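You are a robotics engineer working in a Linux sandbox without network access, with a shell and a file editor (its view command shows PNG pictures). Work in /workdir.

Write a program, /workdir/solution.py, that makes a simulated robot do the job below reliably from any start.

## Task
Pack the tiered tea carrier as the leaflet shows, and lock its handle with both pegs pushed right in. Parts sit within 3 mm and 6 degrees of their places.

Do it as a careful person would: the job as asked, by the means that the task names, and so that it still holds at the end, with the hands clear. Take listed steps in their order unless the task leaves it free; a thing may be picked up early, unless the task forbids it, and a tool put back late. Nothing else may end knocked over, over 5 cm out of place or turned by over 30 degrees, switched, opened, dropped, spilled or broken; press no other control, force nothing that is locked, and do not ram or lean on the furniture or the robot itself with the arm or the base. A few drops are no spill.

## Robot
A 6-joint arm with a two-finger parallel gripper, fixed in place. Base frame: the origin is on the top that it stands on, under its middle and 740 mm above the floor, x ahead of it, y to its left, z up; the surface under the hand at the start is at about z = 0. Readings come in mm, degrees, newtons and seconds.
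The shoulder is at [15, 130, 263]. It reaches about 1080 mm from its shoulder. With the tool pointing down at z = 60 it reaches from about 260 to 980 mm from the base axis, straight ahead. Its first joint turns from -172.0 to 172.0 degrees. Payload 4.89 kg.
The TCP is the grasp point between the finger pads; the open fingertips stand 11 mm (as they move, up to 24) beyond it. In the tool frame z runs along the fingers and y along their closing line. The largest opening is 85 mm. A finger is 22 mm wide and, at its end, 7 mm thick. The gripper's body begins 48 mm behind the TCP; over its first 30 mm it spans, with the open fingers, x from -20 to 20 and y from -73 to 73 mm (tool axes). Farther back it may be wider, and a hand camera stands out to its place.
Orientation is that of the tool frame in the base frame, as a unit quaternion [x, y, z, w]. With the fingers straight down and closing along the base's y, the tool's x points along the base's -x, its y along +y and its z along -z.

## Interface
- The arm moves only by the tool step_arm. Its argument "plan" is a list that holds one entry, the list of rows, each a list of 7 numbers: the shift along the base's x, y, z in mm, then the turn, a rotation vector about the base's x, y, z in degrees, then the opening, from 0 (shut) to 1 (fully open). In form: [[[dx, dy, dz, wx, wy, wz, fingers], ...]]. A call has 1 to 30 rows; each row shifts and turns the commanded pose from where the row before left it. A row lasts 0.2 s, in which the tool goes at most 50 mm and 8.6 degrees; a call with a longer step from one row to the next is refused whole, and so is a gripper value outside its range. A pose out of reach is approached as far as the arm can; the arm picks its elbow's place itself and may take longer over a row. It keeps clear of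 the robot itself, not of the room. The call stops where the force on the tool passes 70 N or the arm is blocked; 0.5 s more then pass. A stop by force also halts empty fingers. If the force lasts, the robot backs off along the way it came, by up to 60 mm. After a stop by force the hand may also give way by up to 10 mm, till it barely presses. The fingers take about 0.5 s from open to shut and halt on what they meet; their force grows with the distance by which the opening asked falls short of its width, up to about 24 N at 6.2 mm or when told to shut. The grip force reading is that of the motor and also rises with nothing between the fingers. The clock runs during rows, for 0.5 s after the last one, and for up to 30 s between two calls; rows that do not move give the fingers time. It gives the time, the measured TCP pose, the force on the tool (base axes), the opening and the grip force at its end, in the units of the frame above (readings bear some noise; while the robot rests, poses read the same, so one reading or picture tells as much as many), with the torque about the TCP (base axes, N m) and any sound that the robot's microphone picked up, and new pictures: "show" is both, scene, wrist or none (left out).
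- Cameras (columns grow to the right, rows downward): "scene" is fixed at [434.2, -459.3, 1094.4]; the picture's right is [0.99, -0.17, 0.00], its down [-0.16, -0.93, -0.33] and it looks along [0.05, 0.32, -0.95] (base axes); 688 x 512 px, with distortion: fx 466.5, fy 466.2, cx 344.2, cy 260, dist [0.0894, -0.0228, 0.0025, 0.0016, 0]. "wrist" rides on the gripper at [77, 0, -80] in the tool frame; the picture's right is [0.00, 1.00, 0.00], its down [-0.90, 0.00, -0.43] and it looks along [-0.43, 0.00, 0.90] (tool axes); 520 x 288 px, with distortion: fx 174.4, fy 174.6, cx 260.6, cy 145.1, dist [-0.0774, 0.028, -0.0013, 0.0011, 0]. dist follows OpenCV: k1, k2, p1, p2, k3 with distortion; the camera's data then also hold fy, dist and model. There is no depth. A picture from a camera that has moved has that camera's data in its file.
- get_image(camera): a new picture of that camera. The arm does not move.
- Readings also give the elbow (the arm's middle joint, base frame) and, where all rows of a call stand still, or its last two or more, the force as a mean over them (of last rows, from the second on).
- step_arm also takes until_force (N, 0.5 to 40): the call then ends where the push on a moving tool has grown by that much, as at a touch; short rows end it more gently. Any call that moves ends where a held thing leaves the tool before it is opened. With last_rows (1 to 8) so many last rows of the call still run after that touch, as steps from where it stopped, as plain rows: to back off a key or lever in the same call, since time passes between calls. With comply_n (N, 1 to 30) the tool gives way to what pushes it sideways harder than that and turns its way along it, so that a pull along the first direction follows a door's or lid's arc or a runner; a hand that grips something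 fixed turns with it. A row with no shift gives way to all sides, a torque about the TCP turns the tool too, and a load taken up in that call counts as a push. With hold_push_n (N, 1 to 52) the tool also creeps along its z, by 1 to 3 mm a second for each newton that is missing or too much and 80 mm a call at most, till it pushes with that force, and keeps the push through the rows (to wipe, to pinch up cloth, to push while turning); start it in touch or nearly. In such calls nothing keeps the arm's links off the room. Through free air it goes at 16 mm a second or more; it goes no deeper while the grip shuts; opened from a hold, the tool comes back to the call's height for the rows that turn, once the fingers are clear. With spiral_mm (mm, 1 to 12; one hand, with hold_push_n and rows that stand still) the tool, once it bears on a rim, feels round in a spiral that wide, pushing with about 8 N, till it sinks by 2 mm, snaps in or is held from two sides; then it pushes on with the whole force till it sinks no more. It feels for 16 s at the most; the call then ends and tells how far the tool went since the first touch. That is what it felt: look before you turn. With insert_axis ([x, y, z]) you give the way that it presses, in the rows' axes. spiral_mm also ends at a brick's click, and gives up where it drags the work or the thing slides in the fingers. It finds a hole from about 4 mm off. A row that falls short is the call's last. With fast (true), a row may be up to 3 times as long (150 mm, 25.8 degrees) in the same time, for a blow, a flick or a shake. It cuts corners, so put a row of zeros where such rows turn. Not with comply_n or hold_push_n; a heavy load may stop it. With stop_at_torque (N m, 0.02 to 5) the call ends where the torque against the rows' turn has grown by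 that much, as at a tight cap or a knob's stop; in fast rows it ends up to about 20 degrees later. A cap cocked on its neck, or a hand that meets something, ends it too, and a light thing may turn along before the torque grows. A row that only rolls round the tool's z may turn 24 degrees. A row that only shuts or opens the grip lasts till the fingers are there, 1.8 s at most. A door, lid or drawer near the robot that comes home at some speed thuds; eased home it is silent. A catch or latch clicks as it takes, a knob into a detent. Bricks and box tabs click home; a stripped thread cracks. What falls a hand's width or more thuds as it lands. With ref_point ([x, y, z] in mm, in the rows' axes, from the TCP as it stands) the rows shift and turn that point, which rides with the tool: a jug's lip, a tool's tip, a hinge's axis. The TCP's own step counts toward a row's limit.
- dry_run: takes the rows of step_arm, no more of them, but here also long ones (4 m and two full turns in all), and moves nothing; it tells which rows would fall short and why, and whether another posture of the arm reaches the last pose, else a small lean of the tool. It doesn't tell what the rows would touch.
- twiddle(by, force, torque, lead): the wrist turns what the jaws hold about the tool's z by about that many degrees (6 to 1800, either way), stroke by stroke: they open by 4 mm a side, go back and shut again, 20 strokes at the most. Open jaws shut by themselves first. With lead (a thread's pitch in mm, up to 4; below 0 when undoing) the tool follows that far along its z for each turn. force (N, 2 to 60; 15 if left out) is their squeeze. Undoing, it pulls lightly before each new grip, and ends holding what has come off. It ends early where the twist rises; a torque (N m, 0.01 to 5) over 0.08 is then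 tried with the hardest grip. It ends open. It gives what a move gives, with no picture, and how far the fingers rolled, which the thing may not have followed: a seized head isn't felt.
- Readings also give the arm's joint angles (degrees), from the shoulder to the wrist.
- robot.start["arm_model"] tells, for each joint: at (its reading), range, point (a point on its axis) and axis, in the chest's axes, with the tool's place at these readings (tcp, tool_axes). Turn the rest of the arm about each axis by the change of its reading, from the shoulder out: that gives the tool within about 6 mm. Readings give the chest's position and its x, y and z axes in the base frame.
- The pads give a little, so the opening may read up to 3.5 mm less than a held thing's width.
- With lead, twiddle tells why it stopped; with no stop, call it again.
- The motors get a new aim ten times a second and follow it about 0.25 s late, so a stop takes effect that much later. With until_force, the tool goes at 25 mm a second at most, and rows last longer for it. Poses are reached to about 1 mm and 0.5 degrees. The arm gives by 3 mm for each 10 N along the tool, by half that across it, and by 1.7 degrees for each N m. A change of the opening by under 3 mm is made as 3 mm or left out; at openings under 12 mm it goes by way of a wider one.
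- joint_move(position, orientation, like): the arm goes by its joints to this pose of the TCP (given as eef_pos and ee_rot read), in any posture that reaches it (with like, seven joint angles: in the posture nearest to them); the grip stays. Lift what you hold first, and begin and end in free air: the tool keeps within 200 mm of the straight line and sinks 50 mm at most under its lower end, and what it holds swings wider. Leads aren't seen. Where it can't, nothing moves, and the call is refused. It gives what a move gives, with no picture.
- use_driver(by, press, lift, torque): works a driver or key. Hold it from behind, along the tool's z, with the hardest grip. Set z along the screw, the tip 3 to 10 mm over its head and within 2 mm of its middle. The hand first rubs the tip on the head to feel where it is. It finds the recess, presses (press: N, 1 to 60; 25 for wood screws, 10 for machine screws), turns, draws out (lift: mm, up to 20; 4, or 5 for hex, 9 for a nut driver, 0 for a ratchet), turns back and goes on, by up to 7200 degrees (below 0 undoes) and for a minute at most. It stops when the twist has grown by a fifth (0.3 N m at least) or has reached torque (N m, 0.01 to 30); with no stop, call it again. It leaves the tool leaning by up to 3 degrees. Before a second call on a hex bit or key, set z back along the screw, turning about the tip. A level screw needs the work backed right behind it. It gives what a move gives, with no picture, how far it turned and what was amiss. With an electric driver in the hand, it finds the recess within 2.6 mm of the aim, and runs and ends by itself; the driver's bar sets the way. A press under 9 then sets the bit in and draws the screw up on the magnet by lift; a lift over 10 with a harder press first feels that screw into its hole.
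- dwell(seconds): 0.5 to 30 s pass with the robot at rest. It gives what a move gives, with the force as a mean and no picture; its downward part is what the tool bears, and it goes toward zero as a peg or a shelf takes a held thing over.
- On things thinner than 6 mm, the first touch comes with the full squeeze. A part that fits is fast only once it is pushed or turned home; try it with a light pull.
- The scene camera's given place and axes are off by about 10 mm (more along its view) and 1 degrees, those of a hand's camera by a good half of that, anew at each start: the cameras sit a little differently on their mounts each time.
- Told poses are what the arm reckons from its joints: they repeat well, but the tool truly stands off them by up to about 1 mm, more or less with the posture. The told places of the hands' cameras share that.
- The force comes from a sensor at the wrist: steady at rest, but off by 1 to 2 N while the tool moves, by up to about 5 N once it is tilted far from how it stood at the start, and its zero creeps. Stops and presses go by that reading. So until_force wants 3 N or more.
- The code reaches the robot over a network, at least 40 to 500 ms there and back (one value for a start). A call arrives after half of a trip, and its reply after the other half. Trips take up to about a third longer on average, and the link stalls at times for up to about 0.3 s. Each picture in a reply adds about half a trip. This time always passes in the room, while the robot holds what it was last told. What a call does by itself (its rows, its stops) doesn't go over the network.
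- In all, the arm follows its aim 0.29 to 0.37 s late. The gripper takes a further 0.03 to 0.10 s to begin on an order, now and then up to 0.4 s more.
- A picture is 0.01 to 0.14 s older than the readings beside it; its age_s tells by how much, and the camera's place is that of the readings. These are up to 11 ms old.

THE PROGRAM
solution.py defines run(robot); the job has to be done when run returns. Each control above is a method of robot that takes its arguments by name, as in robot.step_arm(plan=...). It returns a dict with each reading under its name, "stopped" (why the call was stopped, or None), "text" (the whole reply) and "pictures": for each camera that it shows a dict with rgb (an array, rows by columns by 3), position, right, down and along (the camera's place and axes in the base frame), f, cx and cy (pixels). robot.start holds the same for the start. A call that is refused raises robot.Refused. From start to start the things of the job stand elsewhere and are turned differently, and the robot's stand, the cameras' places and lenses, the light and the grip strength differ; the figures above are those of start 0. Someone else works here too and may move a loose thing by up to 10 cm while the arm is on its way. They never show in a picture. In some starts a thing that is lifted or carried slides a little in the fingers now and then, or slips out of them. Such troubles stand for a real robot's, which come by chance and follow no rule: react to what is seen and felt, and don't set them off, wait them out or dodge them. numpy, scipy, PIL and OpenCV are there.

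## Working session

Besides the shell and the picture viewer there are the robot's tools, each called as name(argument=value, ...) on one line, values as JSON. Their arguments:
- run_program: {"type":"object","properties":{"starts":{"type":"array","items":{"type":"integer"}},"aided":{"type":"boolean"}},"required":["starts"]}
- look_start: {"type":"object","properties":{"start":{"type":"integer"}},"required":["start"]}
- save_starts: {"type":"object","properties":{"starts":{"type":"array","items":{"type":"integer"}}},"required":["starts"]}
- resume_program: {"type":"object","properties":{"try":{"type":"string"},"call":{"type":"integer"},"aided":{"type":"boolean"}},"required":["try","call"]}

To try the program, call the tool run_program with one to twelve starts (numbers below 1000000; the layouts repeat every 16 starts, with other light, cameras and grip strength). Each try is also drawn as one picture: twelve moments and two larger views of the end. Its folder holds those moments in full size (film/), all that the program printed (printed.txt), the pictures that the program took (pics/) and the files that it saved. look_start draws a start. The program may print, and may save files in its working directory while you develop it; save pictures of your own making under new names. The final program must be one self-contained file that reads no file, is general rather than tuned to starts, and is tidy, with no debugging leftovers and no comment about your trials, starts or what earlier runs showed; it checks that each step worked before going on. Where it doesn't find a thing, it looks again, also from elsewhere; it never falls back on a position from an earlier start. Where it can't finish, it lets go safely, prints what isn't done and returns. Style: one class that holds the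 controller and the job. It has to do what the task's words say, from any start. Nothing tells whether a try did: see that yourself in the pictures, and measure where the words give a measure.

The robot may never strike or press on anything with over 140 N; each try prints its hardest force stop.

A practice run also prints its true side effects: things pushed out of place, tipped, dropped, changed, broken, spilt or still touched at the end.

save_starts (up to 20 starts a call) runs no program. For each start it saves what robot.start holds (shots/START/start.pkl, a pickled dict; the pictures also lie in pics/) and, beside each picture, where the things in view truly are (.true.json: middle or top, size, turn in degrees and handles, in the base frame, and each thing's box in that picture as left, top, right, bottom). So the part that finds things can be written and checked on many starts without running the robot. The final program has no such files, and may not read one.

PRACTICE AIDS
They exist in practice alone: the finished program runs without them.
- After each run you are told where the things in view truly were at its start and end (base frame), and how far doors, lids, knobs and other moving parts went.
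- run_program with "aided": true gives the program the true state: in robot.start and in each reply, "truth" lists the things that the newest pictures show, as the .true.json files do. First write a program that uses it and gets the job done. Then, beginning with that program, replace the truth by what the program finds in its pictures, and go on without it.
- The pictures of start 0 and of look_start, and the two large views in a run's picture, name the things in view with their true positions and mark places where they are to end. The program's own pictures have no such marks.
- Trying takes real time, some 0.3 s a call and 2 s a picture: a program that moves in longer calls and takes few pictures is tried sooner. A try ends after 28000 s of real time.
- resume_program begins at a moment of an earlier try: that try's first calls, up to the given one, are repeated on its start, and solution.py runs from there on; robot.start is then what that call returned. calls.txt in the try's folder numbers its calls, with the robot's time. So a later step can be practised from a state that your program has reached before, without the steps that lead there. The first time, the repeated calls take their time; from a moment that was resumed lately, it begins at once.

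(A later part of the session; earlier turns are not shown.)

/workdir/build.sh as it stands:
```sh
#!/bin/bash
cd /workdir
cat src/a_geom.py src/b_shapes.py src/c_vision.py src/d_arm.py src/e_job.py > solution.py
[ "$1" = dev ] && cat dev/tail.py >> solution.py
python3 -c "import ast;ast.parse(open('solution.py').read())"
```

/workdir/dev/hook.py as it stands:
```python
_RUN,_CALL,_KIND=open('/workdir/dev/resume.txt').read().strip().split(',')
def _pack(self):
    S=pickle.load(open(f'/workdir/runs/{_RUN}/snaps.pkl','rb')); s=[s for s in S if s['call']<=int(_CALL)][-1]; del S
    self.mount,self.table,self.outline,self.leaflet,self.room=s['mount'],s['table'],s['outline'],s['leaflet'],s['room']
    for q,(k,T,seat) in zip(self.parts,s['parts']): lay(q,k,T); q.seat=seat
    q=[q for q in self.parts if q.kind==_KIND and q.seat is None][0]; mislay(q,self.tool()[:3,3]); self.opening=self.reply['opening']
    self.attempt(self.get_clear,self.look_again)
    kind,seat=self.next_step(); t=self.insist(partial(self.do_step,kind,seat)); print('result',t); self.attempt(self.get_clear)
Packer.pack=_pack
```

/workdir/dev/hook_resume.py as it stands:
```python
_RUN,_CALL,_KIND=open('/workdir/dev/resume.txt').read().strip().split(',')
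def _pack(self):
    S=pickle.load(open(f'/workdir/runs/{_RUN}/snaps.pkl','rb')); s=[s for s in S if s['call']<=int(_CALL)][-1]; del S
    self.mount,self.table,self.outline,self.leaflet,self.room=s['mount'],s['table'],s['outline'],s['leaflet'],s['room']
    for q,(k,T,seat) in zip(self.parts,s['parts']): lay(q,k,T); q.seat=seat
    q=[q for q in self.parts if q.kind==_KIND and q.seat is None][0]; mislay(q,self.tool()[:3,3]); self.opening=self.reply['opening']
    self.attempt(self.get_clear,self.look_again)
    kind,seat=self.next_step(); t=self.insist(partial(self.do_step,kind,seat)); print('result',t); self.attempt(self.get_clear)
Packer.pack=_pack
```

```bash
cd /workdir && cat src/d_arm.py
```

```text
# ---------------------------------------------------------------- the arm

SHOULDER = np.array([60.0, 0.0, 263.0])
UPPER_ARM, FOREARM, SIDE_STEP, WRIST, HAND = 425.0, 392.0, 134.0, 100.0, 242.0
JOINT_RANGE = np.array([[-165, 165], [-90, 108], [14, 156.5], [-60, 268], [25, 155], [-170, 170]])
PLATE = np.array([[-130, 150, -216, 135, 70, 100]], float)
POLE = np.array([-90.0, -160.0])
DOWN = np.diag([1.0, -1.0, -1.0, 1.0])


def solve_arm(T):
    """The joint angles for a stack of tool poses, and the middles of balls that fill the links."""
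    x, z = T[:, :3, 0], T[:, :3, 2]
    w = T[:, :3, 3] - HAND * z - SHOULDER
    q1 = np.arctan2(w[:, 1], w[:, 0]) - np.arcsin(SIDE_STEP / np.hypot(w[:, 0], w[:, 1]).clip(SIDE_STEP))
    out, side = np.c_[np.cos(q1), np.sin(q1), 0 * q1], np.c_[-np.sin(q1), np.cos(q1), 0 * q1]
    q5 = np.arccos((z * side).sum(1).clip(-1, 1))
    link = np.cross(z, side) / np.sin(q5).clip(1e-6)[:, None]
    bend = w - WRIST * link
    reach, rise = (bend * out).sum(1), bend[:, 2]
    q3 = np.arccos(((reach ** 2 + rise ** 2 - UPPER_ARM ** 2 - FOREARM ** 2) / (2 * UPPER_ARM * FOREARM)).clip(-1, 1))
    q2 = np.arctan2(reach, rise) - np.arctan2(FOREARM * np.sin(q3), UPPER_ARM + FOREARM * np.cos(q3))
    q4 = q2 + q3 + np.arctan2(link[:, 2], (link * out).sum(1))
    q6 = np.arctan2((np.cross(x, link) * z).sum(1), -(link * x).sum(1))

    def balls(*places):
        return np.stack(places, 1) + SHOULDER

    elbow = UPPER_ARM * (out * np.sin(q2)[:, None] + [0, 0, 1] * np.cos(q2)[:, None])
    fore = bend - SIDE_STEP * side
    return SimpleNamespace(
        joints=np.degrees(np.c_[q1, q2, q3, q4, q5, q6]), forward=(w * out).sum(1),
        upper=balls(*[SIDE_STEP * side + share * elbow for share in np.linspace(0, 1, 9)]),
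        fore=balls(*[elbow + share * (fore - elbow) for share in np.linspace(0, 1, 9)]),
        wrist=balls((fore + bend) / 2, bend, bend - 20 * link, w, w - 20 * z, w + 60 * z))


def hand_boxes(opening):
    h, tip = opening / 2, fingertip(opening)
    finger = [(-11, 11, h, h + 7.5, tip - 38, tip), (-9, 9, h, h + 14, tip - 38, tip - 8), (-15, 15, h, h + 30, -60, tip - 37)]
    wide = max(64, h + 32)
    return np.array(finger + [(x0, x1, -y1, -y0, z0, z1) for x0, x1, y0, y1, z0, z1 in finger]
                    + [(-20, 20, -wide, wide, -100, -48), (-52, -33, -17, 17, -128, -86), (68, 102, -16, 16, -122, -82),
                       (30, 80, -12, 12, -135, -100)] + round_boxes(41, -170, -78), float)


# ---------------------------------------------------------------- keeping clear

def middles(boxes):
    return (boxes[:, 1::2] + boxes[:, 0::2]) / 2


def halves(boxes):
    return (boxes[:, 1::2] - boxes[:, 0::2]) / 2


def ball_gaps(points, boxes):
    """For each set of points, the least distance from some boxes."""
    return np.linalg.norm((np.abs(points[:, :, None] - middles(boxes)) - halves(boxes)).clip(0), axis=3).min((1, 2))


def box_gaps(T, moving, fixed):
    """For each pose of some moving boxes, a lower bound of their distance from some fixed ones."""
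    own, eye = np.swapaxes(T[:, :3, :3], 1, 2), np.broadcast_to(np.eye(3), (len(T), 3, 3))
    axes = np.concatenate([eye, own, np.cross(eye[:, :, None], own[:, None]).reshape(-1, 9, 3) + [0, 0, 1e-6]], 1)
    axes /= np.linalg.norm(axes, axis=2, keepdims=True)
    apart = np.abs((axes @ np.swapaxes(carry(T, middles(moving)), 1, 2))[..., None] - (axes @ middles(fixed).T)[:, :, None])
    apart -= (np.abs(axes @ T[:, :3, :3]) @ halves(moving).T)[..., None] + (np.abs(axes) @ halves(fixed).T)[:, :, None]
    return apart.max(1).min((1, 2))


def body_gaps(T, boxes, obstacles):
    """The distance of a body from each obstacle (boxes, pose, margin), less that margin."""
    gaps = []
    for fixed, place, margin in obstacles:
        within = inv(place) @ T
        distance = box_gaps(within, hull(boxes), hull(fixed))
        near = distance < margin + 40
        if near.any():
            distance[near] = box_gaps(within[near], boxes, fixed)
        gaps.append(distance - margin)
    return np.array(gaps).reshape(-1, len(T)).T


def robot_gaps(T, boxes, arm):
    """The distance of a body from the robot's plate, pole, column and long links."""
    column = np.broadcast_to(SHOULDER - lattice([0], [0], (0, 50, 100, 150)), (len(T), 4, 3))
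    pole = np.broadcast_to(lattice(POLE[:1], POLE[1:], range(120, 600, 40)), (len(T), 12, 3))
    into = inv(T)
    gaps = [ball_gaps(carry(into, balls), boxes) - radius for balls, radius in ((column, 85), (pole, 55), (arm.upper, 80), (arm.fore, 50))]
    return np.c_[np.array(gaps).T, body_gaps(T, boxes, [(PLATE, np.eye(4), 4)])]


def clearances(T, opening, obstacles, load=None):
    """A row for each tool pose with the room that is left all round; below 0 the pose won't do.
    load: the boxes of a held part, its pose in the tool frame, and the obstacles that it must miss."""
    arm, hand = solve_arm(T), hand_boxes(opening)
    links = np.concatenate([arm.fore, arm.wrist], 1)
    columns = [3 * (arm.joints - JOINT_RANGE[:, 0]), 3 * (JOINT_RANGE[:, 1] - arm.joints), arm.forward - 110,
               np.linalg.norm(np.concatenate([links, arm.upper], 1)[..., :2] - POLE, axis=2).min(1) - 104,
               np.linalg.norm(arm.wrist[:, :, None] - arm.upper[:, None], axis=3).min((1, 2)) - 112,
               ball_gaps(links, PLATE) - 65, links[..., 2].min(1) - 70,
               robot_gaps(T, hand, arm), body_gaps(T, hand, obstacles),
               carry(T, np.vstack([corners(box) for box in hand]))[..., 2].min(1) - 1.5]
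    columns += [ball_gaps(carry(inv(place), links), boxes) - 58 - margin for boxes, place, margin in obstacles]
    if load:
        boxes, in_hand, others = load
        columns += [robot_gaps(T @ in_hand, boxes, arm), body_gaps(T @ in_hand, boxes, others)]
    return np.column_stack(columns)


def crowding(gaps):
    """A cost that grows as the room gets small."""
    return np.where(gaps.min(1) < 0, np.inf, np.exp(-gaps.clip(0) / 7).sum(1))


# ---------------------------------------------------------------- paths

def hand_pose(x, y, z, yaw, lean=0.0):
    """The tool points down with the camera towards yaw; a lean swings the fingers away from that side."""
    return pose(x, y, z, yaw, lean) @ DOWN


def shifted(T, shift):
    return pose(*shift) @ T


def polar(T):
    """A tool pose as bearing and distance from the base axis, height, and three angles."""
    x, y, z = T[:3, 3] - [SHOULDER[0], 0, 0]
    return np.r_[np.degrees(np.arctan2(y, x)), np.hypot(x, y), z, Rotation.from_matrix((T @ DOWN)[:3, :3]).as_euler("ZYX", degrees=True)]


def from_polar(c):
    c = np.atleast_2d(c)
    T = np.tile(np.eye(4), (len(c), 1, 1))
    T[:, :3, :3] = Rotation.from_euler("ZYX", c[:, 3:], degrees=True).as_matrix()
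    T[:, :3, 3] = np.c_[SHOULDER[0] + c[:, 1] * np.cos(np.radians(c[:, 0])), c[:, 1] * np.sin(np.radians(c[:, 0])), c[:, 2]]
    return T @ DOWN


def eased(rows):
    """The shares of a way that is gone in so many rows at full speed, with a soft start and end."""
    count = int(rows) + 3
    speed = np.minimum(np.minimum(np.arange(count), np.arange(count)[::-1]) * 0.45 + 0.3, 1)
    return np.cumsum(speed) / speed.sum()


def arc(a, b, pace):
    """Tool poses between two polar poses, about pace mm apart."""
    d = np.abs(b - a)
    rows = max(np.linalg.norm([np.radians(d[0]) * max(a[1], b[1]), d[1], d[2]]) / pace, (d[3] + np.hypot(d[4], d[5])) / 7.5)
    return from_polar(a + eased(rows)[:, None] * (b - a))


def line(A, B, pace, even=False):
    """Tool poses on the straight way between two poses, about pace mm apart."""
    step = untwist(inv(A) @ B)
    rows = max(np.linalg.norm(step[:3]) / pace, np.degrees(np.linalg.norm(step[3:])) / min(pace, 7))
    shares = np.linspace(0, 1, int(rows) + 2)[1:] if even else eased(rows)
    return np.array([A @ twist(share * step) for share in shares])


def through(keys, pace):
    return np.concatenate([line(A, B, pace) for A, B in zip(keys, keys[1:])])


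def route(A, B, opening, obstacles, load=None, pace=40):
    """A clear way from one tool pose to another: up, round the base, and down. None if there is none."""
    a, b = polar(A), polar(B)
    b[3] = a[3] + wrap(b[3] - a[3])
    ends = clearances(np.array([A, B]), opening, obstacles, load).min(0)
    excused = np.minimum(ends - 2, 0)
    best, least = None, np.inf
    options = itertools.product((0, 40, 90, 160), (0, 420, 520, 640), (False, True), (0, -360 * np.sign(b[3] - a[3])))
    for extra, rise, radius, slant, turn in sorted((o[0] / 200 + 0.4 * bool(o[1]) + 0.2 * o[2] + abs(o[3]) / 1000, *o) for o in options):
        if extra >= least - 0.2:
            break
        end = b + [0, 0, 0, turn, 0, 0]
        keys = np.array([a, a, a, end, end, end])
        keys[1:5, 2] = max(a[2], b[2]) + rise
        keys[2:4, 1] = radius or keys[2:4, 1]
        if slant:
            keys[[1, 4]] = a, end
            keys[2:4, 1] = radius or max(a[1], b[1])
        path = np.concatenate([A[None]] + [arc(p, q, pace) for p, q in zip(keys, keys[1:]) if np.abs(p - q).max() > 1e-6])
        if np.abs(np.diff(solve_arm(path).joints, axis=0)).max(initial=0) < 40:
            gaps = clearances(path, opening, obstacles, load).min(0)
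            cost = extra + 3 * (crowding((gaps - excused)[None] / 2)[0] - crowding((ends - excused)[None] / 2)[0])
            if cost < least:
                best, least = path, cost
    return best


def way_out(start, rise, opening, obstacles, load=None):
    """The shifts that lift the hand and its load, first drawing them out from under anything that overhangs them."""
    for distance in (0, 25, 50, 80):
        ways = [np.array([(0, 0, 0), (0, 0, 7), (x, y, 7), (x, y, rise)]) for x, y, _ in ring(distance, 16 if distance else 1)]
        costs = []
        for way in ways:
            shifts = np.vstack([np.linspace(a, b, 6) for a, b in zip(way, way[1:])] + [way[-1] + (0, 0, 40)])
            gaps = clearances(np.array([shifted(start, shift) for shift in shifts]), opening, obstacles, load)
            costs.append(crowding((gaps - np.minimum(gaps[0] - 1, 0)).min(0)[None])[0])
        for way in cheapest(ways, costs, 1):
            return list(way[1:] if distance else way[-1:])
    return None


# ---------------------------------------------------------------- ways to hold a part

def make_grips(width, wide, spots, floor, leans, slack=4):
    """Tool poses in a part's frame. width: of the part between the pads, give or take slack; wide: the opening to go for it;
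    spots: (x, y, z, yaw, cost) between the pads; floor: how low they may go."""
    poses, costs = [], []
    for (x, y, z, yaw, cost), lean in itertools.product(spots, leans):
        slope = np.radians(abs(lean))
        beyond = (z - floor - 11 * np.sin(slope)) / np.cos(slope)
        poses.append(hand_pose(x, y, z, yaw, lean) @ pose(z=beyond - fingertip(width)))
        costs.append(cost + ((lean + 3) / 25) ** 2)
    return SimpleNamespace(width=width, slack=slack, wide=wide, poses=np.array(poses), costs=np.array(costs))


LEANS = (0, -8, 8, -16, 16, -24, 24, -32, 32, -40, 40)
TIER_GRIPS = make_grips(6, 30, [(x, 52, 38, yaw, abs(x) / 20) for x in (0, -15, 15, -30, 30) for yaw in (0, 180)]
                        + [(77, y, 38, yaw, 1 + abs(y) / 20) for y in (0, -15, 15) for yaw in (90, -90)], 20, LEANS + (-48, 48))
CADDY_GRIPS = make_grips(47.5, 68, [(0, 0, 26, 0, 0)], 13, LEANS + (-48, 48))
GRIPS = {
    "caddy tier": TIER_GRIPS,
    "cup tier": TIER_GRIPS,
    "green caddy": CADDY_GRIPS,
    "yellow caddy": CADDY_GRIPS,
    "cup": make_grips(40, 62, [(0, 0, 30, 0, 0)], 15, LEANS),
    "lid": make_grips(20, 44, [(0, 0, 25, yaw, 0.2 * bool(yaw)) for yaw in range(0, 180, 30)], 15.5, LEANS),
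    "handle": make_grips(17.7, 42, [(x, 0, 45, 0, abs(x) / 10) for x in (0, -15, 15)], 27, LEANS),
    "peg": make_grips(16, 36, [(x, 0, 12, yaw, (-4 - x) / 4 + yaw / 120) for x in (-4.5, -7) for yaw in (0, 180)], 3, LEANS),
}
GRIPS.update({lie: make_grips(width, width + 24, [(0, 0, height, 0, 0), (0, 0, height, 180, 2)], max(3, height - 12), LEANS + (-48, 48, -56))
              for lie, (*_, height, width, _) in LIES.items()})


def spare_grips(width, x, floor, across, skew):
    """Holds that are only good for moving a part; one that is askew turns the part as the fingers close."""
    yaws = [(across + turn + share * skew, abs(share)) for turn in (0, 180) for share in (0, -0.5, 0.5, -1, 1)]
    spots = [(*pose(x, 0, floor + 9, yaw)[:3] @ [off, 0, 0, 1], yaw, cost + abs(off) / 5) for yaw, cost in yaws for off in (0, -5, 5)]
    return make_grips(width, width + 22, spots, floor, (0, -18, 18, -34, 34), 8)


# For a part that lies too close to something for its usual holds.
SPARE_GRIPS = {
    "peg": [spare_grips(16, 0, 3, 0, 32), spare_grips(17.5, 0, 10, 90, 32)],
    "peg on end": [spare_grips(16, 0, 3, 0, 32), spare_grips(20, 0, 3, 90, 32)],
    "peg upside down": [spare_grips(16, 0, 3, 0, 32), spare_grips(43, -12.7, 3, 90, 4)],
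    "cup on its side": [spare_grips(39, 0, 8, 0, 20), spare_grips(34.5, 3, 2, 90, 16)],
    **{f"peg on its {side} side": [spare_grips(20, 0, 3, 0, 32), spare_grips(43, -12.7, 2, 90, 4)] for side in ("left", "right")},
    **{f"{colour} caddy on its side": [spare_grips(47.5, 0, 12, 0, 20), spare_grips(33, 0, 12, 90, 16)] for colour in ("green", "yellow")},
}

# As seen from a peg's seat: where its head can stand on the handle beside the post, and the slant,
# a little nose down, with which its head rides onto the handle.
PEG_REST = pose(-9.4, 17)
PEG_SLANT = pose(29, 0, 4.7) @ pose(pitch=1.5) @ pose(-29, 0, -4.5)

# Tool poses in a peg's frame at which the shut fingertips touch the back of its head, low down.
PEG_PUSHES = np.array([pose(-8.6, 0, 3.5, 0, -lean) @ hand_pose(-11, 0, fingertip(0), yaw) if lean >= 0 else
                       pose(-8.6, 0, 19, 0, -lean) @ hand_pose(-11, 0, fingertip(0) - 12, yaw)
                       for lean in (4, 14, 24, -6, -16) for yaw in (0, 180)])


def turns(period):
    """The turns that leave a part with this period as it is."""
    return np.array([pose(yaw=yaw) for yaw in np.arange(0, 360, period or 15)])


def nearest_turn(period, T, like):
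    """The pose T of a part, turned in a way that leaves it as it is to be most like another."""
    turn = yaw_of(inv(T) @ like)
    return T @ pose(yaw=period * round(turn / period) if period else turn)
```

```bash
cd /workdir && cat src/c_vision.py
```

```text
# ---------------------------------------------------------------- pictures

CAMERA_MOUNT = pose(76.84, 0, -80) @ pose(pitch=-25.43) @ pose(yaw=90)

# Ranges of log(red / green), log(blue / green) and log(brightness), less those of the table top.
COLOURS = {
    "table": ((-0.06, 0.06), (-0.2, 0.09), (-1.8, 0.7)),
    "dark": ((0.03, 0.5), (-0.5, 0.0), (-9, -0.3)),
    "white": ((0.045, 0.3), (-0.38, -0.04), (-1.6, 1.2)),
    "paper": ((0.08, 0.3), (-0.4, -0.09), (-0.5, 0.9)),
    "red": ((0.52, 9), (-1.0, 0.2), (-9, 9)),
    "tan": ((0.17, 0.6), (-0.9, -0.22), (-1.4, 0.7)),
    "gold": ((0.17, 0.48), (-1.0, -0.38), (-1.3, 0.7)),
    "yellow": ((0.17, 0.62), (-9, -0.42), (-1.4, 0.9)),
    "deep yellow": ((0.17, 0.62), (-9, -0.72), (-2.2, 0.9)),
    "green": ((-9, 0.0), (-9, -0.16), (-2.0, 0.7)),
}
UNLIKE_GOLD = {"yellow": "deep yellow"}


def fingertip(opening):
    """How far the fingertips stand beyond the TCP."""
    return 24 - 13 * (opening / 85) ** 2


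def camera_pose(picture):
    T = pose(*picture["position"])
    T[:3, :3] = Rotation.from_matrix(np.array([picture["right"], picture["down"], picture["along"]]).T).as_matrix()
    return T


def make_view(picture, camera):
    """A picture without distortion, with its camera's pose and the pixels that count."""
    K = np.array([[picture["f"], 0, picture["cx"]], [0, picture.get("fy", picture["f"]), picture["cy"]], [0, 0, 1.0]])
    height, width = picture["rgb"].shape[:2]
    u, v = cv2.initUndistortRectifyMap(K, np.array(picture.get("dist", [0] * 5), float), None, K, (width, height), cv2.CV_32FC1)
    rgb = cv2.remap(picture["rgb"].astype(np.float32), u, v, cv2.INTER_CUBIC, borderMode=cv2.BORDER_REPLICATE)
    rgb = cv2.GaussianBlur(rgb.clip(0, 255), (0, 0), 0.6)
    valid = ((u > 1) & (u < width - 2) & (v > 1) & (v < height - 2)).astype(np.uint8)
    valid[[0, -1]] = valid[:, [0, -1]] = 0
    log = np.log(rgb + 8)
    tone = np.dstack([log[..., 0] - log[..., 1], log[..., 2] - log[..., 1], log.mean(2)])
    return SimpleNamespace(K=K, rgb=rgb, tone=tone, valid=valid, camera=camera, tool=None, table=None, maps={})


def project(view, points):
    """Pixels and depths of points in the base frame."""
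    q = (points - view.camera[:3, 3].astype(points.dtype)) @ (view.camera[:3, :3] @ view.K.T).astype(points.dtype)
    return np.where(q[..., 2:] > 10, q[..., :2] / np.maximum(q[..., 2:], 10), -1), q[..., 2]


def pixels(view, uv):
    height, width = view.valid.shape
    return (uv[..., 1] + 0.5).clip(0, height - 1).astype(np.intp), (uv[..., 0] + 0.5).clip(0, width - 1).astype(np.intp)


def mask_hand(view, opening, margin):
    h, tip = opening / 2, fingertip(opening)
    pieces = [corners((-11, 11, h, h + 7, tip - 38, tip)), corners((-9, 9, h, h + 14, tip - 38, tip - 4)),
              np.array([(x, y, z) for x in (-15, 15) for y, z in ((h, tip - 37), (h + 30, tip - 37), (max(66, h + 34), -75), (h * 0.4, -70))]),
              corners((-20, 20, 0, 37, -80, -56))]
    hand = np.zeros_like(view.valid)
    for piece, side in itertools.product(pieces, (-1, 1)):
        ahead = carry(inv(view.camera) @ view.tool, piece * [1, side, 1]).clip([-np.inf, -np.inf, 11])
        uv = project(view, carry(view.camera, ahead))[0]
        cv2.fillConvexPoly(hand, cv2.convexHull(uv.round().astype(np.int32)), 1)
    view.valid[cv2.dilate(hand, cv2.getStructuringElement(cv2.MORPH_ELLIPSE, (2 * margin + 1,) * 2)) > 0] = 0


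def table_tone(view):
    """The table top is the bluest of the large bright areas."""
    tone = view.tone[view.valid > 0][::5]
    tone = tone[tone[:, 2] > np.percentile(tone[:, 2], 90) - 0.9]
    blue = tone[:, 1] - tone[:, 0]
    low, high = np.percentile(blue, [70, 90])
    return np.median(tone[(blue >= low) & (blue <= high)], axis=0)


def colour_map(view, colour):
    """How well each pixel fits a colour, from 0 to 1."""
    if colour not in view.maps:
        fit = np.ones(view.valid.shape, np.float32)
        for channel, ((low, high), soft) in enumerate(zip(COLOURS[colour], (0.05, 0.06, 0.4))):
            value = view.tone[..., channel] - view.table[channel]
            fit = np.minimum(fit, np.minimum(value - low, high - value) / soft + 0.5)
        view.maps[colour] = fit.clip(0, 1) * view.valid
    return view.maps[colour]


def blocked(points, eye, boxes, margin):
    """Which points are hidden from the eye by boxes that are grown by a margin."""
    ray = (eye - points)[:, None] + 1e-9
    a, b = (boxes[:, 0::2] - margin - points[:, None]) / ray, (boxes[:, 1::2] + margin - points[:, None]) / ray
    return (np.minimum(a, b).max(2).clip(0) < np.maximum(a, b).min(2).clip(None, 1)).any(1)


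# ---------------------------------------------------------------- finding a part by its colours

def colour_score(shape, view, places, yaw):
    """How much the picture looks like the part at each of these places, from 0 to 1."""
    turn = pose(yaw=yaw)[:3, :3].T.astype(np.float32)
    places = places.astype(np.float32)[:, None]
    total, seen, own = 0, 0, np.maximum.reduce([colour_map(view, UNLIKE_GOLD.get(colour, colour)) for colour, _ in shape.skin])
    for colour, points in shape.skin:
        at = pixels(view, project(view, places + points.astype(np.float32) @ turn)[0])
        total = total + colour_map(view, colour)[at].sum(1) / (view.valid[at].sum(1) + 0.5)
        seen = seen + view.valid[at].mean(1) / len(shape.skin)
    beside = places + shape.halo[:, :3].astype(np.float32) @ turn
    near_side = ((view.camera[:2, 3] - beside[..., :2]) * (shape.halo[:, 3:] @ turn[:2, :2])).sum(2) > 0
    beside[..., 2] = np.where(near_side, places[..., 2], beside[..., 2])
    at = pixels(view, project(view, beside)[0])
    other = view.valid[at] - own[at]
    apart = np.where(places[..., 2] < 2, (other + colour_map(view, "table")[at]) / 2, other).sum(1) / (view.valid[at].sum(1) + 0.5)
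    return total / len(shape.skin) * apart * (seen / 0.7).clip(0, 1)


def search(shape, view, centre, radius, count):
    """The best few distinct poses of a part that stands within a radius of a centre."""
    steps = np.arange(-(radius // shape.cell), radius // shape.cell + 1) * shape.cell
    places = np.stack(np.meshgrid(steps, steps, [0]), -1).reshape(-1, 3)
    places = (places[np.linalg.norm(places, axis=1) <= radius] + centre).astype(np.float32)
    at = pixels(view, project(view, places + np.float32([0, 0, shape.height]))[0])
    places = places[np.maximum.reduce([colour_map(view, colour)[at] for colour in shape.colours]) > (0.3 if radius > 50 else -1)]
    size = np.linalg.norm(shape.halo[:, :2], axis=1).max()
    at = pixels(view, project(view, places[:, None] + ring(size + 12, 12, 10).astype(np.float32))[0])
    places = places[(colour_map(view, "table")[at].sum(1) >= 0.33 * view.valid[at].sum(1)) | (centre[2] > 2)]
    if not len(places):
        return []
    yaws = np.arange(0, max(shape.period, 1), min(20, 700 / size))
    scores = np.array([colour_score(shape, view, places, yaw) for yaw in yaws])
    best, found = scores.max(0), []
    while len(found) < count and best.max() > 0.3:
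        i = best.argmax()
        near = places[i] + lattice(*[np.linspace(-1, 1, 5) * shape.cell] * 2, [0])
        turns = yaws[scores[:, i].argmax()] + np.linspace(-1, 1, 7 if shape.period else 1) * min(20, 700 / size)
        fine = np.array([colour_score(shape, view, near, yaw) for yaw in turns])
        weight = np.exp((fine - fine.max()) / 0.02)
        found.append(pose(*weight.sum(0) @ near / weight.sum(), weight.sum(1) @ turns / weight.sum()))
        best[np.linalg.norm(places - places[i], axis=1) < max(30, 0.5 * size)] = 0
    return found


# ---------------------------------------------------------------- fitting a part's edges

def match_edges(shape, T, view, reach, screens=()):
    """Look, up to reach pixels aside, for the picture's edge at each edge sample that is in view."""
    eye = carry(inv(T), view.camera[None, :3, 3])[0]
    edges = shape.edges
    sight = eye - edges[:, :3]
    front = np.c_[(edges[:, 6:9] * sight).sum(1), (edges[:, 9:12] * sight).sum(1)] > 0
    outline = front[:, 0] != front[:, 1]
    points = carry(T, edges[:, :3])
    uv, depth = project(view, points)
    along = project(view, points + edges[:, 3:6] @ T[:3, :3].T)[0] - uv
    length = np.linalg.norm(along, axis=1)
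    keep = (outline | (front[:, 0] & (edges[:, 12] != SMOOTH))) & (view.valid[pixels(view, uv)] > 0)
    keep &= length > 0.3 * view.K[0, 0] / np.maximum(depth, 10)
    keep[keep] = ~blocked(edges[keep, :3], eye, shape.boxes, -0.45)
    for boxes, S in screens:
        into = inv(S)
        keep[keep] = ~blocked(carry(into, points[keep]), carry(into, view.camera[None, :3, 3])[0], boxes, 0.7)
    edges, uv, outline, along = edges[keep], uv[keep], outline[keep], along[keep] / length[keep, None]
    normal = np.c_[along[:, 1], -along[:, 0]]

    apart = uv[None] - uv[:, None]
    rival = (np.abs(normal @ normal.T) > 0.9) & (np.abs((apart * normal[:, None]).sum(2)) < 2.6)
    rival &= (np.abs((apart * along[:, None]).sum(2)) < 5) & (outline[None] >= outline[:, None])
    rival &= np.linalg.norm(np.cross(edges[None, :, :3] - edges[:, None, :3], edges[:, None, 3:6]), axis=2) > 2.5
    keep = ~rival.any(1)
    edges, uv, outline, along, normal = edges[keep], uv[keep], outline[keep], along[keep], normal[keep]
    if not len(uv):
        return None

    # Blur makes a thin bright rim look wider than it is.
    rim = edges[:, 12] == BRIGHT_RIM
    inward = ((project(view, carry(T, edges[:, :3] - 1.15 * edges[:, 9:12]))[0] - uv) * normal).sum(1)
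    blur = (rim * (inward - np.sign(inward) * np.cbrt(np.abs(inward) ** 3 + 1.5)))[:, None] * normal

    offsets = np.arange(-reach - 1, reach + 1.01, 0.25)
    profile = 0
    for aside in (-1, 0, 1):
        grid = ((uv + blur)[:, None] + offsets[:, None] * normal[:, None] + aside * along[:, None]).astype(np.float32)
        profile = profile + cv2.remap(view.rgb, grid[..., 0], grid[..., 1], cv2.INTER_CUBIC, borderMode=cv2.BORDER_REPLICATE)
    change = (profile[:, 4:] - profile[:, :-4]) * 40 / np.exp(view.table[2])
    slope = np.linalg.norm(change, axis=2)
    slope[rim] = (np.sign(inward)[:, None] * (change @ [1.8, 0.5, -0.6]))[rim]
    inner, offsets = slope[:, 2:-2], offsets[4:-4]
    merit = ((inner >= slope[:, 1:-3]) & (inner > slope[:, 3:-1])) * inner.clip(0, 50) * np.exp(-(offsets / reach) ** 2)
    i, rows = merit.argmax(1), np.arange(len(uv))
    before, peak, after = slope[rows, i], slope[rows, i + 2], slope[rows, i + 4]
    offset = offsets[i] + 0.5 * np.clip(0.5 * (before - after) / np.minimum(before - 2 * peak + after, -1e-6), -1, 1)
    hit = (merit.max(1) > 0) & (peak > 7)
    weight = hit * (peak / 30).clip(0, 1) * np.where(outline | rim, 1, 0.6)
    return SimpleNamespace(points=edges[:, :3], pixel=uv + offset[:, None] * normal, normal=normal, weight=weight,
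                           heading=edges[:, 3:6] ** 2, outline=outline | rim, close=hit & (np.abs(offset) < 0.9))


def edge_rows(match, T, view, scale):
    """Weighted misfits in pixels, and how they change with a step of the part and of the camera."""
    points = carry(T, match.points)
    uv, depth = project(view, points)
    misfit = ((uv - match.pixel) * match.normal).sum(1)
    pull = np.c_[match.normal, -(match.normal * uv).sum(1)] @ view.K / depth.clip(10)[:, None]
    on_part = pull @ view.camera[:3, :3].T @ T[:3, :3]
    weight = (match.weight / np.sqrt(1 + (misfit / scale) ** 2))[:, None]
    return (weight[:, 0] * misfit, weight * np.c_[on_part, np.cross(match.points, on_part)],
            -weight * np.c_[pull, np.cross(carry(inv(view.camera), points), pull)])


ON_TABLE, PERCHED = (30, 30, 0.01, 0.01, 0.01, 20), (5, 5, 2, 3, 3, 5)


def firmness(spread):
    return np.diag(0.7 / np.r_[spread[:3], np.radians(spread[3:])])


def fit_edges(shape, T, views, spread=ON_TABLE, reach=3.0, screens=()):
    """Refine a pose. spread: how far it may be off along and about its own axes; screens: what may hide
    the part. Gives the pose, the share of the outline that fits and the number of its samples."""
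    prior = firmness(spread if shape.period else (*spread[:5], 0.001))
    start, step, matches = T, np.zeros(6), []
    for span in (reach, reach, (reach + 1.5) / 2, 1.75, 1.5, 1.5):
        matches = [(m, view) for view in views if (m := match_edges(shape, T, view, span, screens))]
        for _ in range(3 * bool(matches)):
            rows = [edge_rows(m, T, view, span / 4) for m, view in matches]
            A = np.vstack([r[1] for r in rows] + [prior])
            step = step - np.linalg.lstsq(A, np.concatenate([r[0] for r in rows] + [prior @ step]), rcond=None)[0]
            T = start @ twist(step)
    count = sum((m.heading[m.outline].sum(0) for m, _ in matches), np.zeros(3))
    close = sum((m.heading[m.outline & m.close].sum(0) for m, _ in matches), np.zeros(3))
    share = close.sum() / (count.sum() + 3)
    return SimpleNamespace(shape=shape, T=T, share=(share + ((close + 3 * share) / (count + 3))[:2].min()) / 2, count=count.sum(), matches=matches)


def search_edges(shape, T, view, screens, count):
    """Rough poses within a hand's width of T: those at which most of the outline falls on edges that run the same way."""
    across, down = (cv2.Sobel(cv2.GaussianBlur(view.rgb, (0, 0), 0.8), cv2.CV_32F, dx, 1 - dx) / np.exp(view.table[2]) for dx in (1, 0))
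    slopes = np.array([np.linalg.norm(np.cos(a) * down - np.sin(a) * across, axis=2) for a in np.radians(range(0, 180, 15))])
    lines = (2 * slopes - 0.3).clip(0, 1) * (slopes > 0.95 * slopes.max(0)) * view.valid
    lines = uniform_filter(lines, (1, 3, 3))
    shifts, options, scores = lattice(*[range(-110, 111, 5)] * 2, [0]), [], []
    for turned in (T @ pose(yaw=yaw) for yaw in range(-42, 43, 3)):
        if match := match_edges(shape, turned, view, 1, screens):
            normal, points = match.normal[match.outline], carry(turned, match.points[match.outline])
            heading = np.round(np.degrees(np.arctan2(normal[:, 0], -normal[:, 1])) / 15).astype(int) % 12
            at = pixels(view, project(view, np.float32(shifts[:, None] + points))[0])
            scores += list(lines[(heading, *at)].sum(1) / (view.valid[at].sum(1) + 0.3 * len(points) + 10))
            options += [(turned, shift) for shift in shifts]
    return [pose(*shift) @ turned for turned, shift in cheapest(options, -np.array(scores), count)]


def calibrate(fits, views, mount):
    """Find the hand camera's true mount from parts on the table that several pictures show.
    fits: for each part its shape, its pose and its edges matched in those pictures."""
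    prior = np.zeros((6 + 6 * len(fits),) * 2)
    prior[:6, :6] = firmness((8, 8, 8, 0.8, 0.8, 0.8))
    for i in range(6, len(prior), 6):
        prior[i:i + 6, i:i + 6] = firmness((100, 100, 0.1, 0.03, 0.03, 100))
    starts = [fit.T for fit in fits]
    step = np.r_[untwist(inv(CAMERA_MOUNT) @ mount), np.zeros(6 * len(fits))]
    for reach in (2.5, 2.0, 1.5, 1.5, 0):
        for scale in (4 * reach, reach, 0.5, 0.4) if reach else ():
            A, b = [prior], [prior @ step]
            for i, fit in enumerate(fits):
                for match, view in fit.matches:
                    misfit, by_part, by_camera = edge_rows(match, fit.T, view, scale)
                    A.append(np.c_[by_camera, np.zeros((len(misfit), 6 * i)), by_part, np.zeros((len(misfit), 6 * (len(fits) - i - 1)))])
                    b.append(misfit)
            step = step - np.linalg.lstsq(np.vstack(A), np.concatenate(b), rcond=None)[0]
            mount = CAMERA_MOUNT @ twist(step[:6])
            for view in views:
                view.camera = view.tool @ mount
            for fit, start, own in zip(fits, starts, step[6:].reshape(-1, 6)):
                fit.T = start @ twist(own)
        for fit in fits if reach else ():
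            fit.matches = [(m, view) for _, view in fit.matches if (m := match_edges(fit.shape, fit.T, view, reach))]
    return mount


# ---------------------------------------------------------------- telling a part from other things

def goldness(views, T, points):
    """High on a tier's gold inlay, low in its red pockets even where they glare."""
    at = [(view, pixels(view, project(view, carry(T, points))[0])) for view in views]
    return -np.concatenate([view.tone[p][view.valid[p] > 0, :2].sum(1) for view, p in at] + [[0]]).mean()


def judge(kind, T, views, screens=()):
    """Fit a part to all the pictures that show it, and rate how well both outline and colours agree."""
    shape, spread = SHAPES[kind], ON_TABLE if T[2, 3] < 2 and tilt_of(T) < 1 else PERCHED
    views = [view for view in views if shown(shape, T, view) > 0.55]
    fit = fit_edges(shape, T, views, spread, screens=screens)
    if 0.3 < fit.share < 0.65:
        others = [fit_edges(shape, fit.T @ pose(*shift), views, spread, screens=screens) for shift in ring(5, 4)]
        fit = max([fit] + others, key=lambda other: other.share + 0.1 * (other is fit))
    scores = sorted(colour_score(shape, view, fit.T[None, :3, 3], yaw_of(fit.T))[0] for view in views)
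    fit.kind, fit.quality = kind, fit.share * np.mean(scores[len(scores) // 3:] or [0])
    if "tier" in kind:
        two = goldness(views, fit.T, lattice((-24, 24), (-8, 0, 8), [12])) < goldness(views, fit.T, lattice((-2, 2), (-8, 0, 8), [12]))
        fit.quality *= two == (kind == "caddy tier")
    return fit


def shown(shape, T, view):
    """The share of a part that lies in the usable area of a picture."""
    return view.valid[pixels(view, project(view, carry(T, shape.edges[::5, :3]))[0])].mean()


def best_guess(kind, views, centre, radius):
    """The rough pose of a big part, from the one picture that shows it best."""
    shape, best, most = SHAPES[kind], None, 0.4
    for view in views:
        for T in search(shape, view, centre, radius, 2):
            fit = fit_edges(shape, T, [view])
            quality = fit.share * colour_score(shape, view, fit.T[None, :3, 3], yaw_of(fit.T))[0] * shown(shape, fit.T, view)
            if quality > most:
                best, most = fit.T, quality
        if most > 0.62:
            break
    return best


def table_outline(views):
    """The hull of the largest patch of the table's plane that looks like the table top."""
    steps = np.arange(-1400, 1400, 14, dtype=np.float32)
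    grid = np.dstack([*np.meshgrid(steps, steps), np.zeros((len(steps),) * 2, np.float32)])
    at = [(view, pixels(view, project(view, grid)[0])) for view in views]
    votes = sum(colour_map(view, "table")[p] - 0.5 * view.valid[p] for view, p in at)
    patches = cv2.connectedComponents(cv2.morphologyEx((votes > 0.3).astype(np.uint8), cv2.MORPH_OPEN, np.ones((3, 3), np.uint8)))[1]
    return cv2.convexHull(np.ascontiguousarray(grid[patches == np.bincount(patches.ravel())[1:].argmax() + 1, :2]))


def find_leaflet(views, centre, radius):
    """The pose of the leaning board: paper all over, table before it, no paper beside or above it."""
    def on_board(xs, ups):
        return lattice(xs, ups, [0]) @ np.array([[1, 0, 0], [0, 0.451, 0.892], [0, 0, 0]]) - [0, 67, 0]

    inside, across = (12, 80, 150, 220, 285), (-198, -100, 0, 100, 198)
    probes = [("paper", 1, on_board(across, inside)), ("paper", 1, on_board(across, [12])), ("paper", 1, on_board(across[::4], inside)),
              ("paper", 0, on_board([-225], inside)), ("paper", 0, on_board([225], inside)), ("paper", 0, on_board(across, [315])),
              ("table", 1, lattice(across, [-82], [0]))]

    def rate(places, yaw, probes):
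        score = 1
        for colour, wanted, points in probes:
            points = (places[:, None] + carry(pose(yaw=yaw), points)).astype(np.float32)
            at = [(view, pixels(view, project(view, points)[0])) for view in views]
            good = sum((view.valid[p] * (1 - wanted) + (2 * wanted - 1) * colour_map(view, colour)[p]).sum(1) for view, p in at)
            score = score * (good + 0.3) / (sum(view.valid[p].sum(1) for view, p in at) + 1)
        return score

    places = centre + lattice(*[np.arange(-radius, radius + 1, 16)] * 2, [0])
    if radius > 100:
        places = places[rate(places, 0, [("paper", 1, ring(20, 4, 110)), ("paper", 1, ring(20, 4, 150))]) > 0.25]
    yaws = np.arange(0, 360, 6)
    for cell, least in ((8, 0.01), (4, 0.04), (2, 0.06)):
        scores = np.array([rate(places, yaw, probes) for yaw in yaws]).reshape(len(yaws), -1)
        if scores.max(initial=0) < least:
            return None
        i, j = np.unravel_index(scores.argmax(), scores.shape)
        best = pose(*places[j], yaws[i])
        places, yaws = places[j] + lattice(*[np.arange(-3, 4) * cell] * 2, [0]), yaws[i] + np.arange(-3, 4) * cell / 4
    return best


# ---------------------------------------------------------------- a part that has fallen

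def silhouette(view, lumps):
    """The pixels that convex lumps, given by their corners in the base frame, take up."""
    image = np.zeros_like(view.valid)
    for uv, depth in zip(*project(view, lumps)):
        if depth.min() > 10:
            cv2.fillConvexPoly(image, cv2.convexHull((16 * uv).astype(np.int32)), 1, shift=4)
    return image


def before_table(view, outline):
    """The pixels whose lines of sight end on the table."""
    rays = np.c_[outline[:, 0], np.zeros(len(outline))] - view.camera[:3, 3]
    sides = np.cross(np.roll(rays, -1, axis=0), rays)
    sides *= np.sign(sides[0] @ rays.mean(0))
    rows, columns = np.ogrid[:view.valid.shape[0], :view.valid.shape[1]]
    return np.all([a * columns + b * rows + c > 0 for a, b, c in sides @ view.camera[:3, :3] @ inv(view.K)], axis=0)


def make_mask(kind, view, known):
    """Which pixels have a part's colours (tint), and which could belong to it (solid): on the bare table, all that isn't table.
    known: the table's outline and the lumps of other things, the small ones first; those with the part's colours don't count."""
    tint = np.maximum.reduce([colour_map(view, colour) for colour in SHAPES[kind].colours])
    distinct = np.maximum.reduce([colour_map(view, UNLIKE_GOLD.get(colour, colour)) for colour in SHAPES[kind].colours])
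    solid, valid = 1 - colour_map(view, "table"), view.valid * before_table(view, known.outline)
    for lumps in known.things:
        area = cv2.dilate(silhouette(view, lumps), np.ones((5, 5), np.uint8)) * valid > 0
        solid[area] = tint[area] = distinct[area]
        valid[area] = tint[area].sum() < 0.3 * area.sum()
    return SimpleNamespace(K=view.K, camera=view.camera, valid=valid, tint=tint * valid, solid=solid * valid)


def locate(shape, masks, known, place, radius, count):
    """The few spots round a place where the pictures agree best on a lump of the part's colour and size
    that rests on the table or on a known thing."""
    cell, reach = shape.size / 5, shape.size + 5
    steps = np.arange(-radius - shape.size, radius + shape.size, cell)
    grid = (np.stack(np.meshgrid(steps, steps, np.arange(0, 200, cell)), -1) + [*place[:2], 0]).astype(np.float32)
    at = [(mask, pixels(mask, project(mask, grid)[0])) for mask in masks]
    tint = np.mean([np.where(mask.valid[p], mask.tint[p], 0.6) for mask, p in at], axis=0)
    solid = np.min([np.where(mask.valid[p], mask.solid[p], 0.6) for mask, p in at], axis=0)
    filled = tint * solid * (sum(mask.valid[p] for mask, p in at) > 1)
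    score = uniform_filter(filled, 5) * (1 - uniform_filter(tint, (13, 13, 1))) ** 2
    grid, score, spots = grid[score > 0.06].astype(float), score[score > 0.06], []
    support = grid[:, 2]
    for lump in itertools.chain(*known.things):
        support = np.minimum(support, np.linalg.norm(grid - grid.clip(lump.min(0), lump.max(0)), axis=1))
    score *= (support < reach) & (np.linalg.norm(grid[:, :2] - place[:2], axis=1) < radius)
    while len(spots) < count and score.any():
        spots.append(grid[score.argmax()])
        score[np.linalg.norm((grid - spots[-1]) * [1, 1, 0.3], axis=1) < 1.5 * shape.size] = 0
    return spots


def close_up(mask, point, radius):
    """The piece of a mask round a point, at a set size."""
    uv, depth = project(mask, point[None])
    zoom = 64 * max(depth[0], 10) / (mask.K[0, 0] * radius)
    A = np.c_[zoom * np.eye(2), 64 - zoom * uv[0]]
    solid, valid = (cv2.warpAffine(image, A, (128, 128)) for image in (mask.solid, mask.valid))
    return SimpleNamespace(K=np.r_[A, [[0, 0, 1]]] @ mask.K, camera=mask.camera, valid=valid, solid=solid * valid)


def overlap(shape, T, masks):
    """How well a part's silhouette agrees with some close-ups, from 0 to 1."""
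    both, either = 0, 100
    for mask in masks:
        inside = silhouette(mask, carry(T, shape.lumps))
        around = cv2.dilate(inside, np.ones((13, 13), np.uint8)) - inside
        both += cv2.mean(mask.solid, inside)[0] * cv2.countNonZero(inside)
        either += cv2.countNonZero(inside * mask.valid) + cv2.mean(mask.solid, around)[0] * cv2.countNonZero(around)
    return both / either


def fit_silhouette(shape, T, masks):
    """Refine a rough pose in all six ways. A level pose is preferred, and none may reach into the table."""
    scale = np.r_[np.full(3, shape.size / 6), 0.15, 0.15, 0.15 * bool(shape.period)]

    def moved(step):
        return T @ pose(*shape.middle) @ twist(step * scale) @ pose(*-shape.middle)

    def cost(step):
        S = moved(step)
        return (0.04 * tilt_of(S) - 0.5 * min(carry(S, shape.lumps)[..., 2].min(), 0)) / shape.size - overlap(shape, S, masks)

    step = np.zeros(6)
    for reach in (1.5, -1.5, 1, -0.5):
        best = minimize(cost, step, method="Nelder-Mead", options={"initial_simplex": step + reach * np.eye(7, 6), "maxfev": 120})
        step = best.x
    return moved(step), -best.fun


def level_pose(shape, middle, yaw):
    """A level pose with the part's middle at a point, or standing on the table if it is about that low."""
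    T = pose(*middle, yaw) @ pose(*-shape.middle)
    T[2, 3] *= T[2, 3] > 2.5
    return T


def band(views, T):
    """How clearly a line runs round a caddy where its lid should end."""
    total = 0
    for view in views:
        sight = view.camera[:3, 3] - carry(T, ring(23.7, 72, 16))
        facing = (ring(1, 72) @ T[:3, :3].T * sight).sum(1) / np.linalg.norm(sight, axis=1)
        uv = np.float32([project(view, carry(T, ring(23.7, 72, z)))[0] for z in np.arange(18, 28.1, 0.5)])
        tone = uniform_filter(cv2.remap(view.tone, uv[..., 0], uv[..., 1], cv2.INTER_CUBIC), (1, 5, 1), mode="wrap")
        ridge = np.linalg.norm(2 * tone[5:-5] - tone[:-10] - tone[10:], axis=2)
        total += (ridge * (facing - 0.3).clip(0) * view.valid[pixels(view, uv[10])]).sum(1).max()
    return total


def find_lie(kind, views, known, place):
    """How a part lies near a place that several pictures show from different sides, with a rating of how well that fits them."""
    masks = [make_mask(kind, view, known) for view in views]
    spot = (locate(SHAPES[kind], masks, known, place, 50, 1) or [place])[0]
    masks, fits = [close_up(mask, spot, 2 * SHAPES[kind].size) for mask in masks], []
    for lie in [kind] + [lie for lie in LIES if lie.startswith(kind + " ")]:
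        shape, own = SHAPES[lie], own_frame(lie)
        yaw = max(range(0, shape.period or 1, 15), key=lambda yaw: overlap(shape, level_pose(shape, spot, yaw), masks))
        for turn in range(0, shape.period or 1, 180):
            T, rating = fit_silhouette(shape, level_pose(shape, spot, yaw + turn), masks)
            edges = fit_edges(SHAPES[kind], T @ own, views, (3, 3, 3, 4, 4, 4))
            fits.append(SimpleNamespace(lie=lie, T=edges.T @ inv(own) if edges.share > 0.5 else T, rating=0.7 * rating + 0.3 * edges.share))
    best = max(fits, key=lambda fit: fit.rating)
    if kind.endswith("caddy"):
        other = {kind: kind + " upside down", kind + " upside down": kind}.get(best.lie, best.lie)
        ends = [(best.lie, best.T), (other, best.T @ pose(yaw=180))]
        best.lie, best.T = max(ends, key=lambda end: band(views, end[1] @ own_frame(end[0])) * (1.15 if end[0] == kind else 1))
    return best
```

```bash
cd /workdir && echo "022_start56,390,peg" > dev/resume.txt && cp dev/hook_resume.py dev/hook.py && ./build.sh dev && cp -r src dev/src_024 && sed -n 385,395p runs/022_start56/calls.txt
```

```text
385 942.5 s step_arm
386 942.6 s dry_run
387 947.8 s step_arm
388 948.1 s dry_run
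389 950.3 s step_arm
390 951.9 s step_arm
391 952.0 s dry_run
392 954.9 s step_arm
393 955.1 s dry_run
394 959.5 s step_arm
395 959.9 s dry_run
```

resume_program(try="022_start56", call=390, aided=true)

```text
start 56: the program ran to its end; ended at 1117 s after 70 calls; force stops 0; side effects: none; picture: runs/025_start56/film.png
truly, at the start (base frame, mm): carrier frame middle [497.0, 329.0, 84.0], turned -140.0 degrees; caddy tier middle [210.0, 520.0, 26.0], turned -119.0 degrees; green tea caddy middle [60.0, 343.0, 17.0], turned -7.0 degrees; yellow tea caddy middle [61.0, 465.0, 17.0], turned -73.0 degrees; cup tier middle [229.0, 228.0, 26.0], turned -23.0 degrees; tasting cup middle [812.0, 147.0, 17.0], turned -125.0 degrees; tasting cup middle [880.0, 295.0, 17.0], turned 162.0 degrees; tasting cup middle [563.0, 69.0, 17.0], turned -153.0 degrees; carrier lid middle [718.0, 331.0, 16.0], turned -93.0 degrees; carrier handle middle [391.0, 74.0, 26.0], turned 12.0 degrees; locking peg middle [624.0, 192.0, 10.0], turned -174.0 degrees; locking peg middle [736.0, 133.0, 10.0], turned -61.0 degrees; tea carrier leaflet middle [629.0, 627.0, 133.0], turned -3.0 degrees
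truly, at the end (base frame, mm): carrier frame middle [498.0, 329.0, 84.0], turned -140.0 degrees; caddy tier middle [499.0, 329.0, 39.0], turned -140.0 degrees; cup tier middle [499.0, 329.0, 85.0], turned 40.0 degrees; carrier lid middle [499.0, 329.0, 121.0], turned 40.0 degrees; carrier handle middle [498.0, 330.0, 165.0], turned 40.0 degrees; locking peg middle [566.0, 386.0, 161.0], turned 40.0 degrees; locking peg middle [430.0, 272.0, 161.0], turned -140.0 degrees; tea carrier leaflet middle [629.0, 627.0, 133.0], turned -3.0 degrees
result None
```

```bash
cd /workdir && rm -f dev/hook.py && ./build.sh dev && df -h /workdir | tail -1 && du -sh runs && cat dev/sum.sh
```

```text
/dev/vda        252G  8.3G   73G  11% /
6.9G	runs
#!/bin/bash
# short digest of a run's logs
for d in /workdir/runs/$1_start*; do echo "== ${d##*_}"; grep -E "EXAM|TROUBLE|DROPPED|Error|force on the tool passed" $d/log.txt | grep -v "${2:-slipped}" | cut -c1-100 | awk '{printf "%s; ", $0}' | sed 's/ | true//g; s/EXAM//g; s/TROUBLE the/!/g; s/err ([-0 1]*)//g; s/tilt [0-9]* z [-0-9]* tilt/t/g; s/DROPPED/D/g; s/ 4 r/ r/g; s/  */ /g' | cut -c1-${3:-900}; echo; done
```

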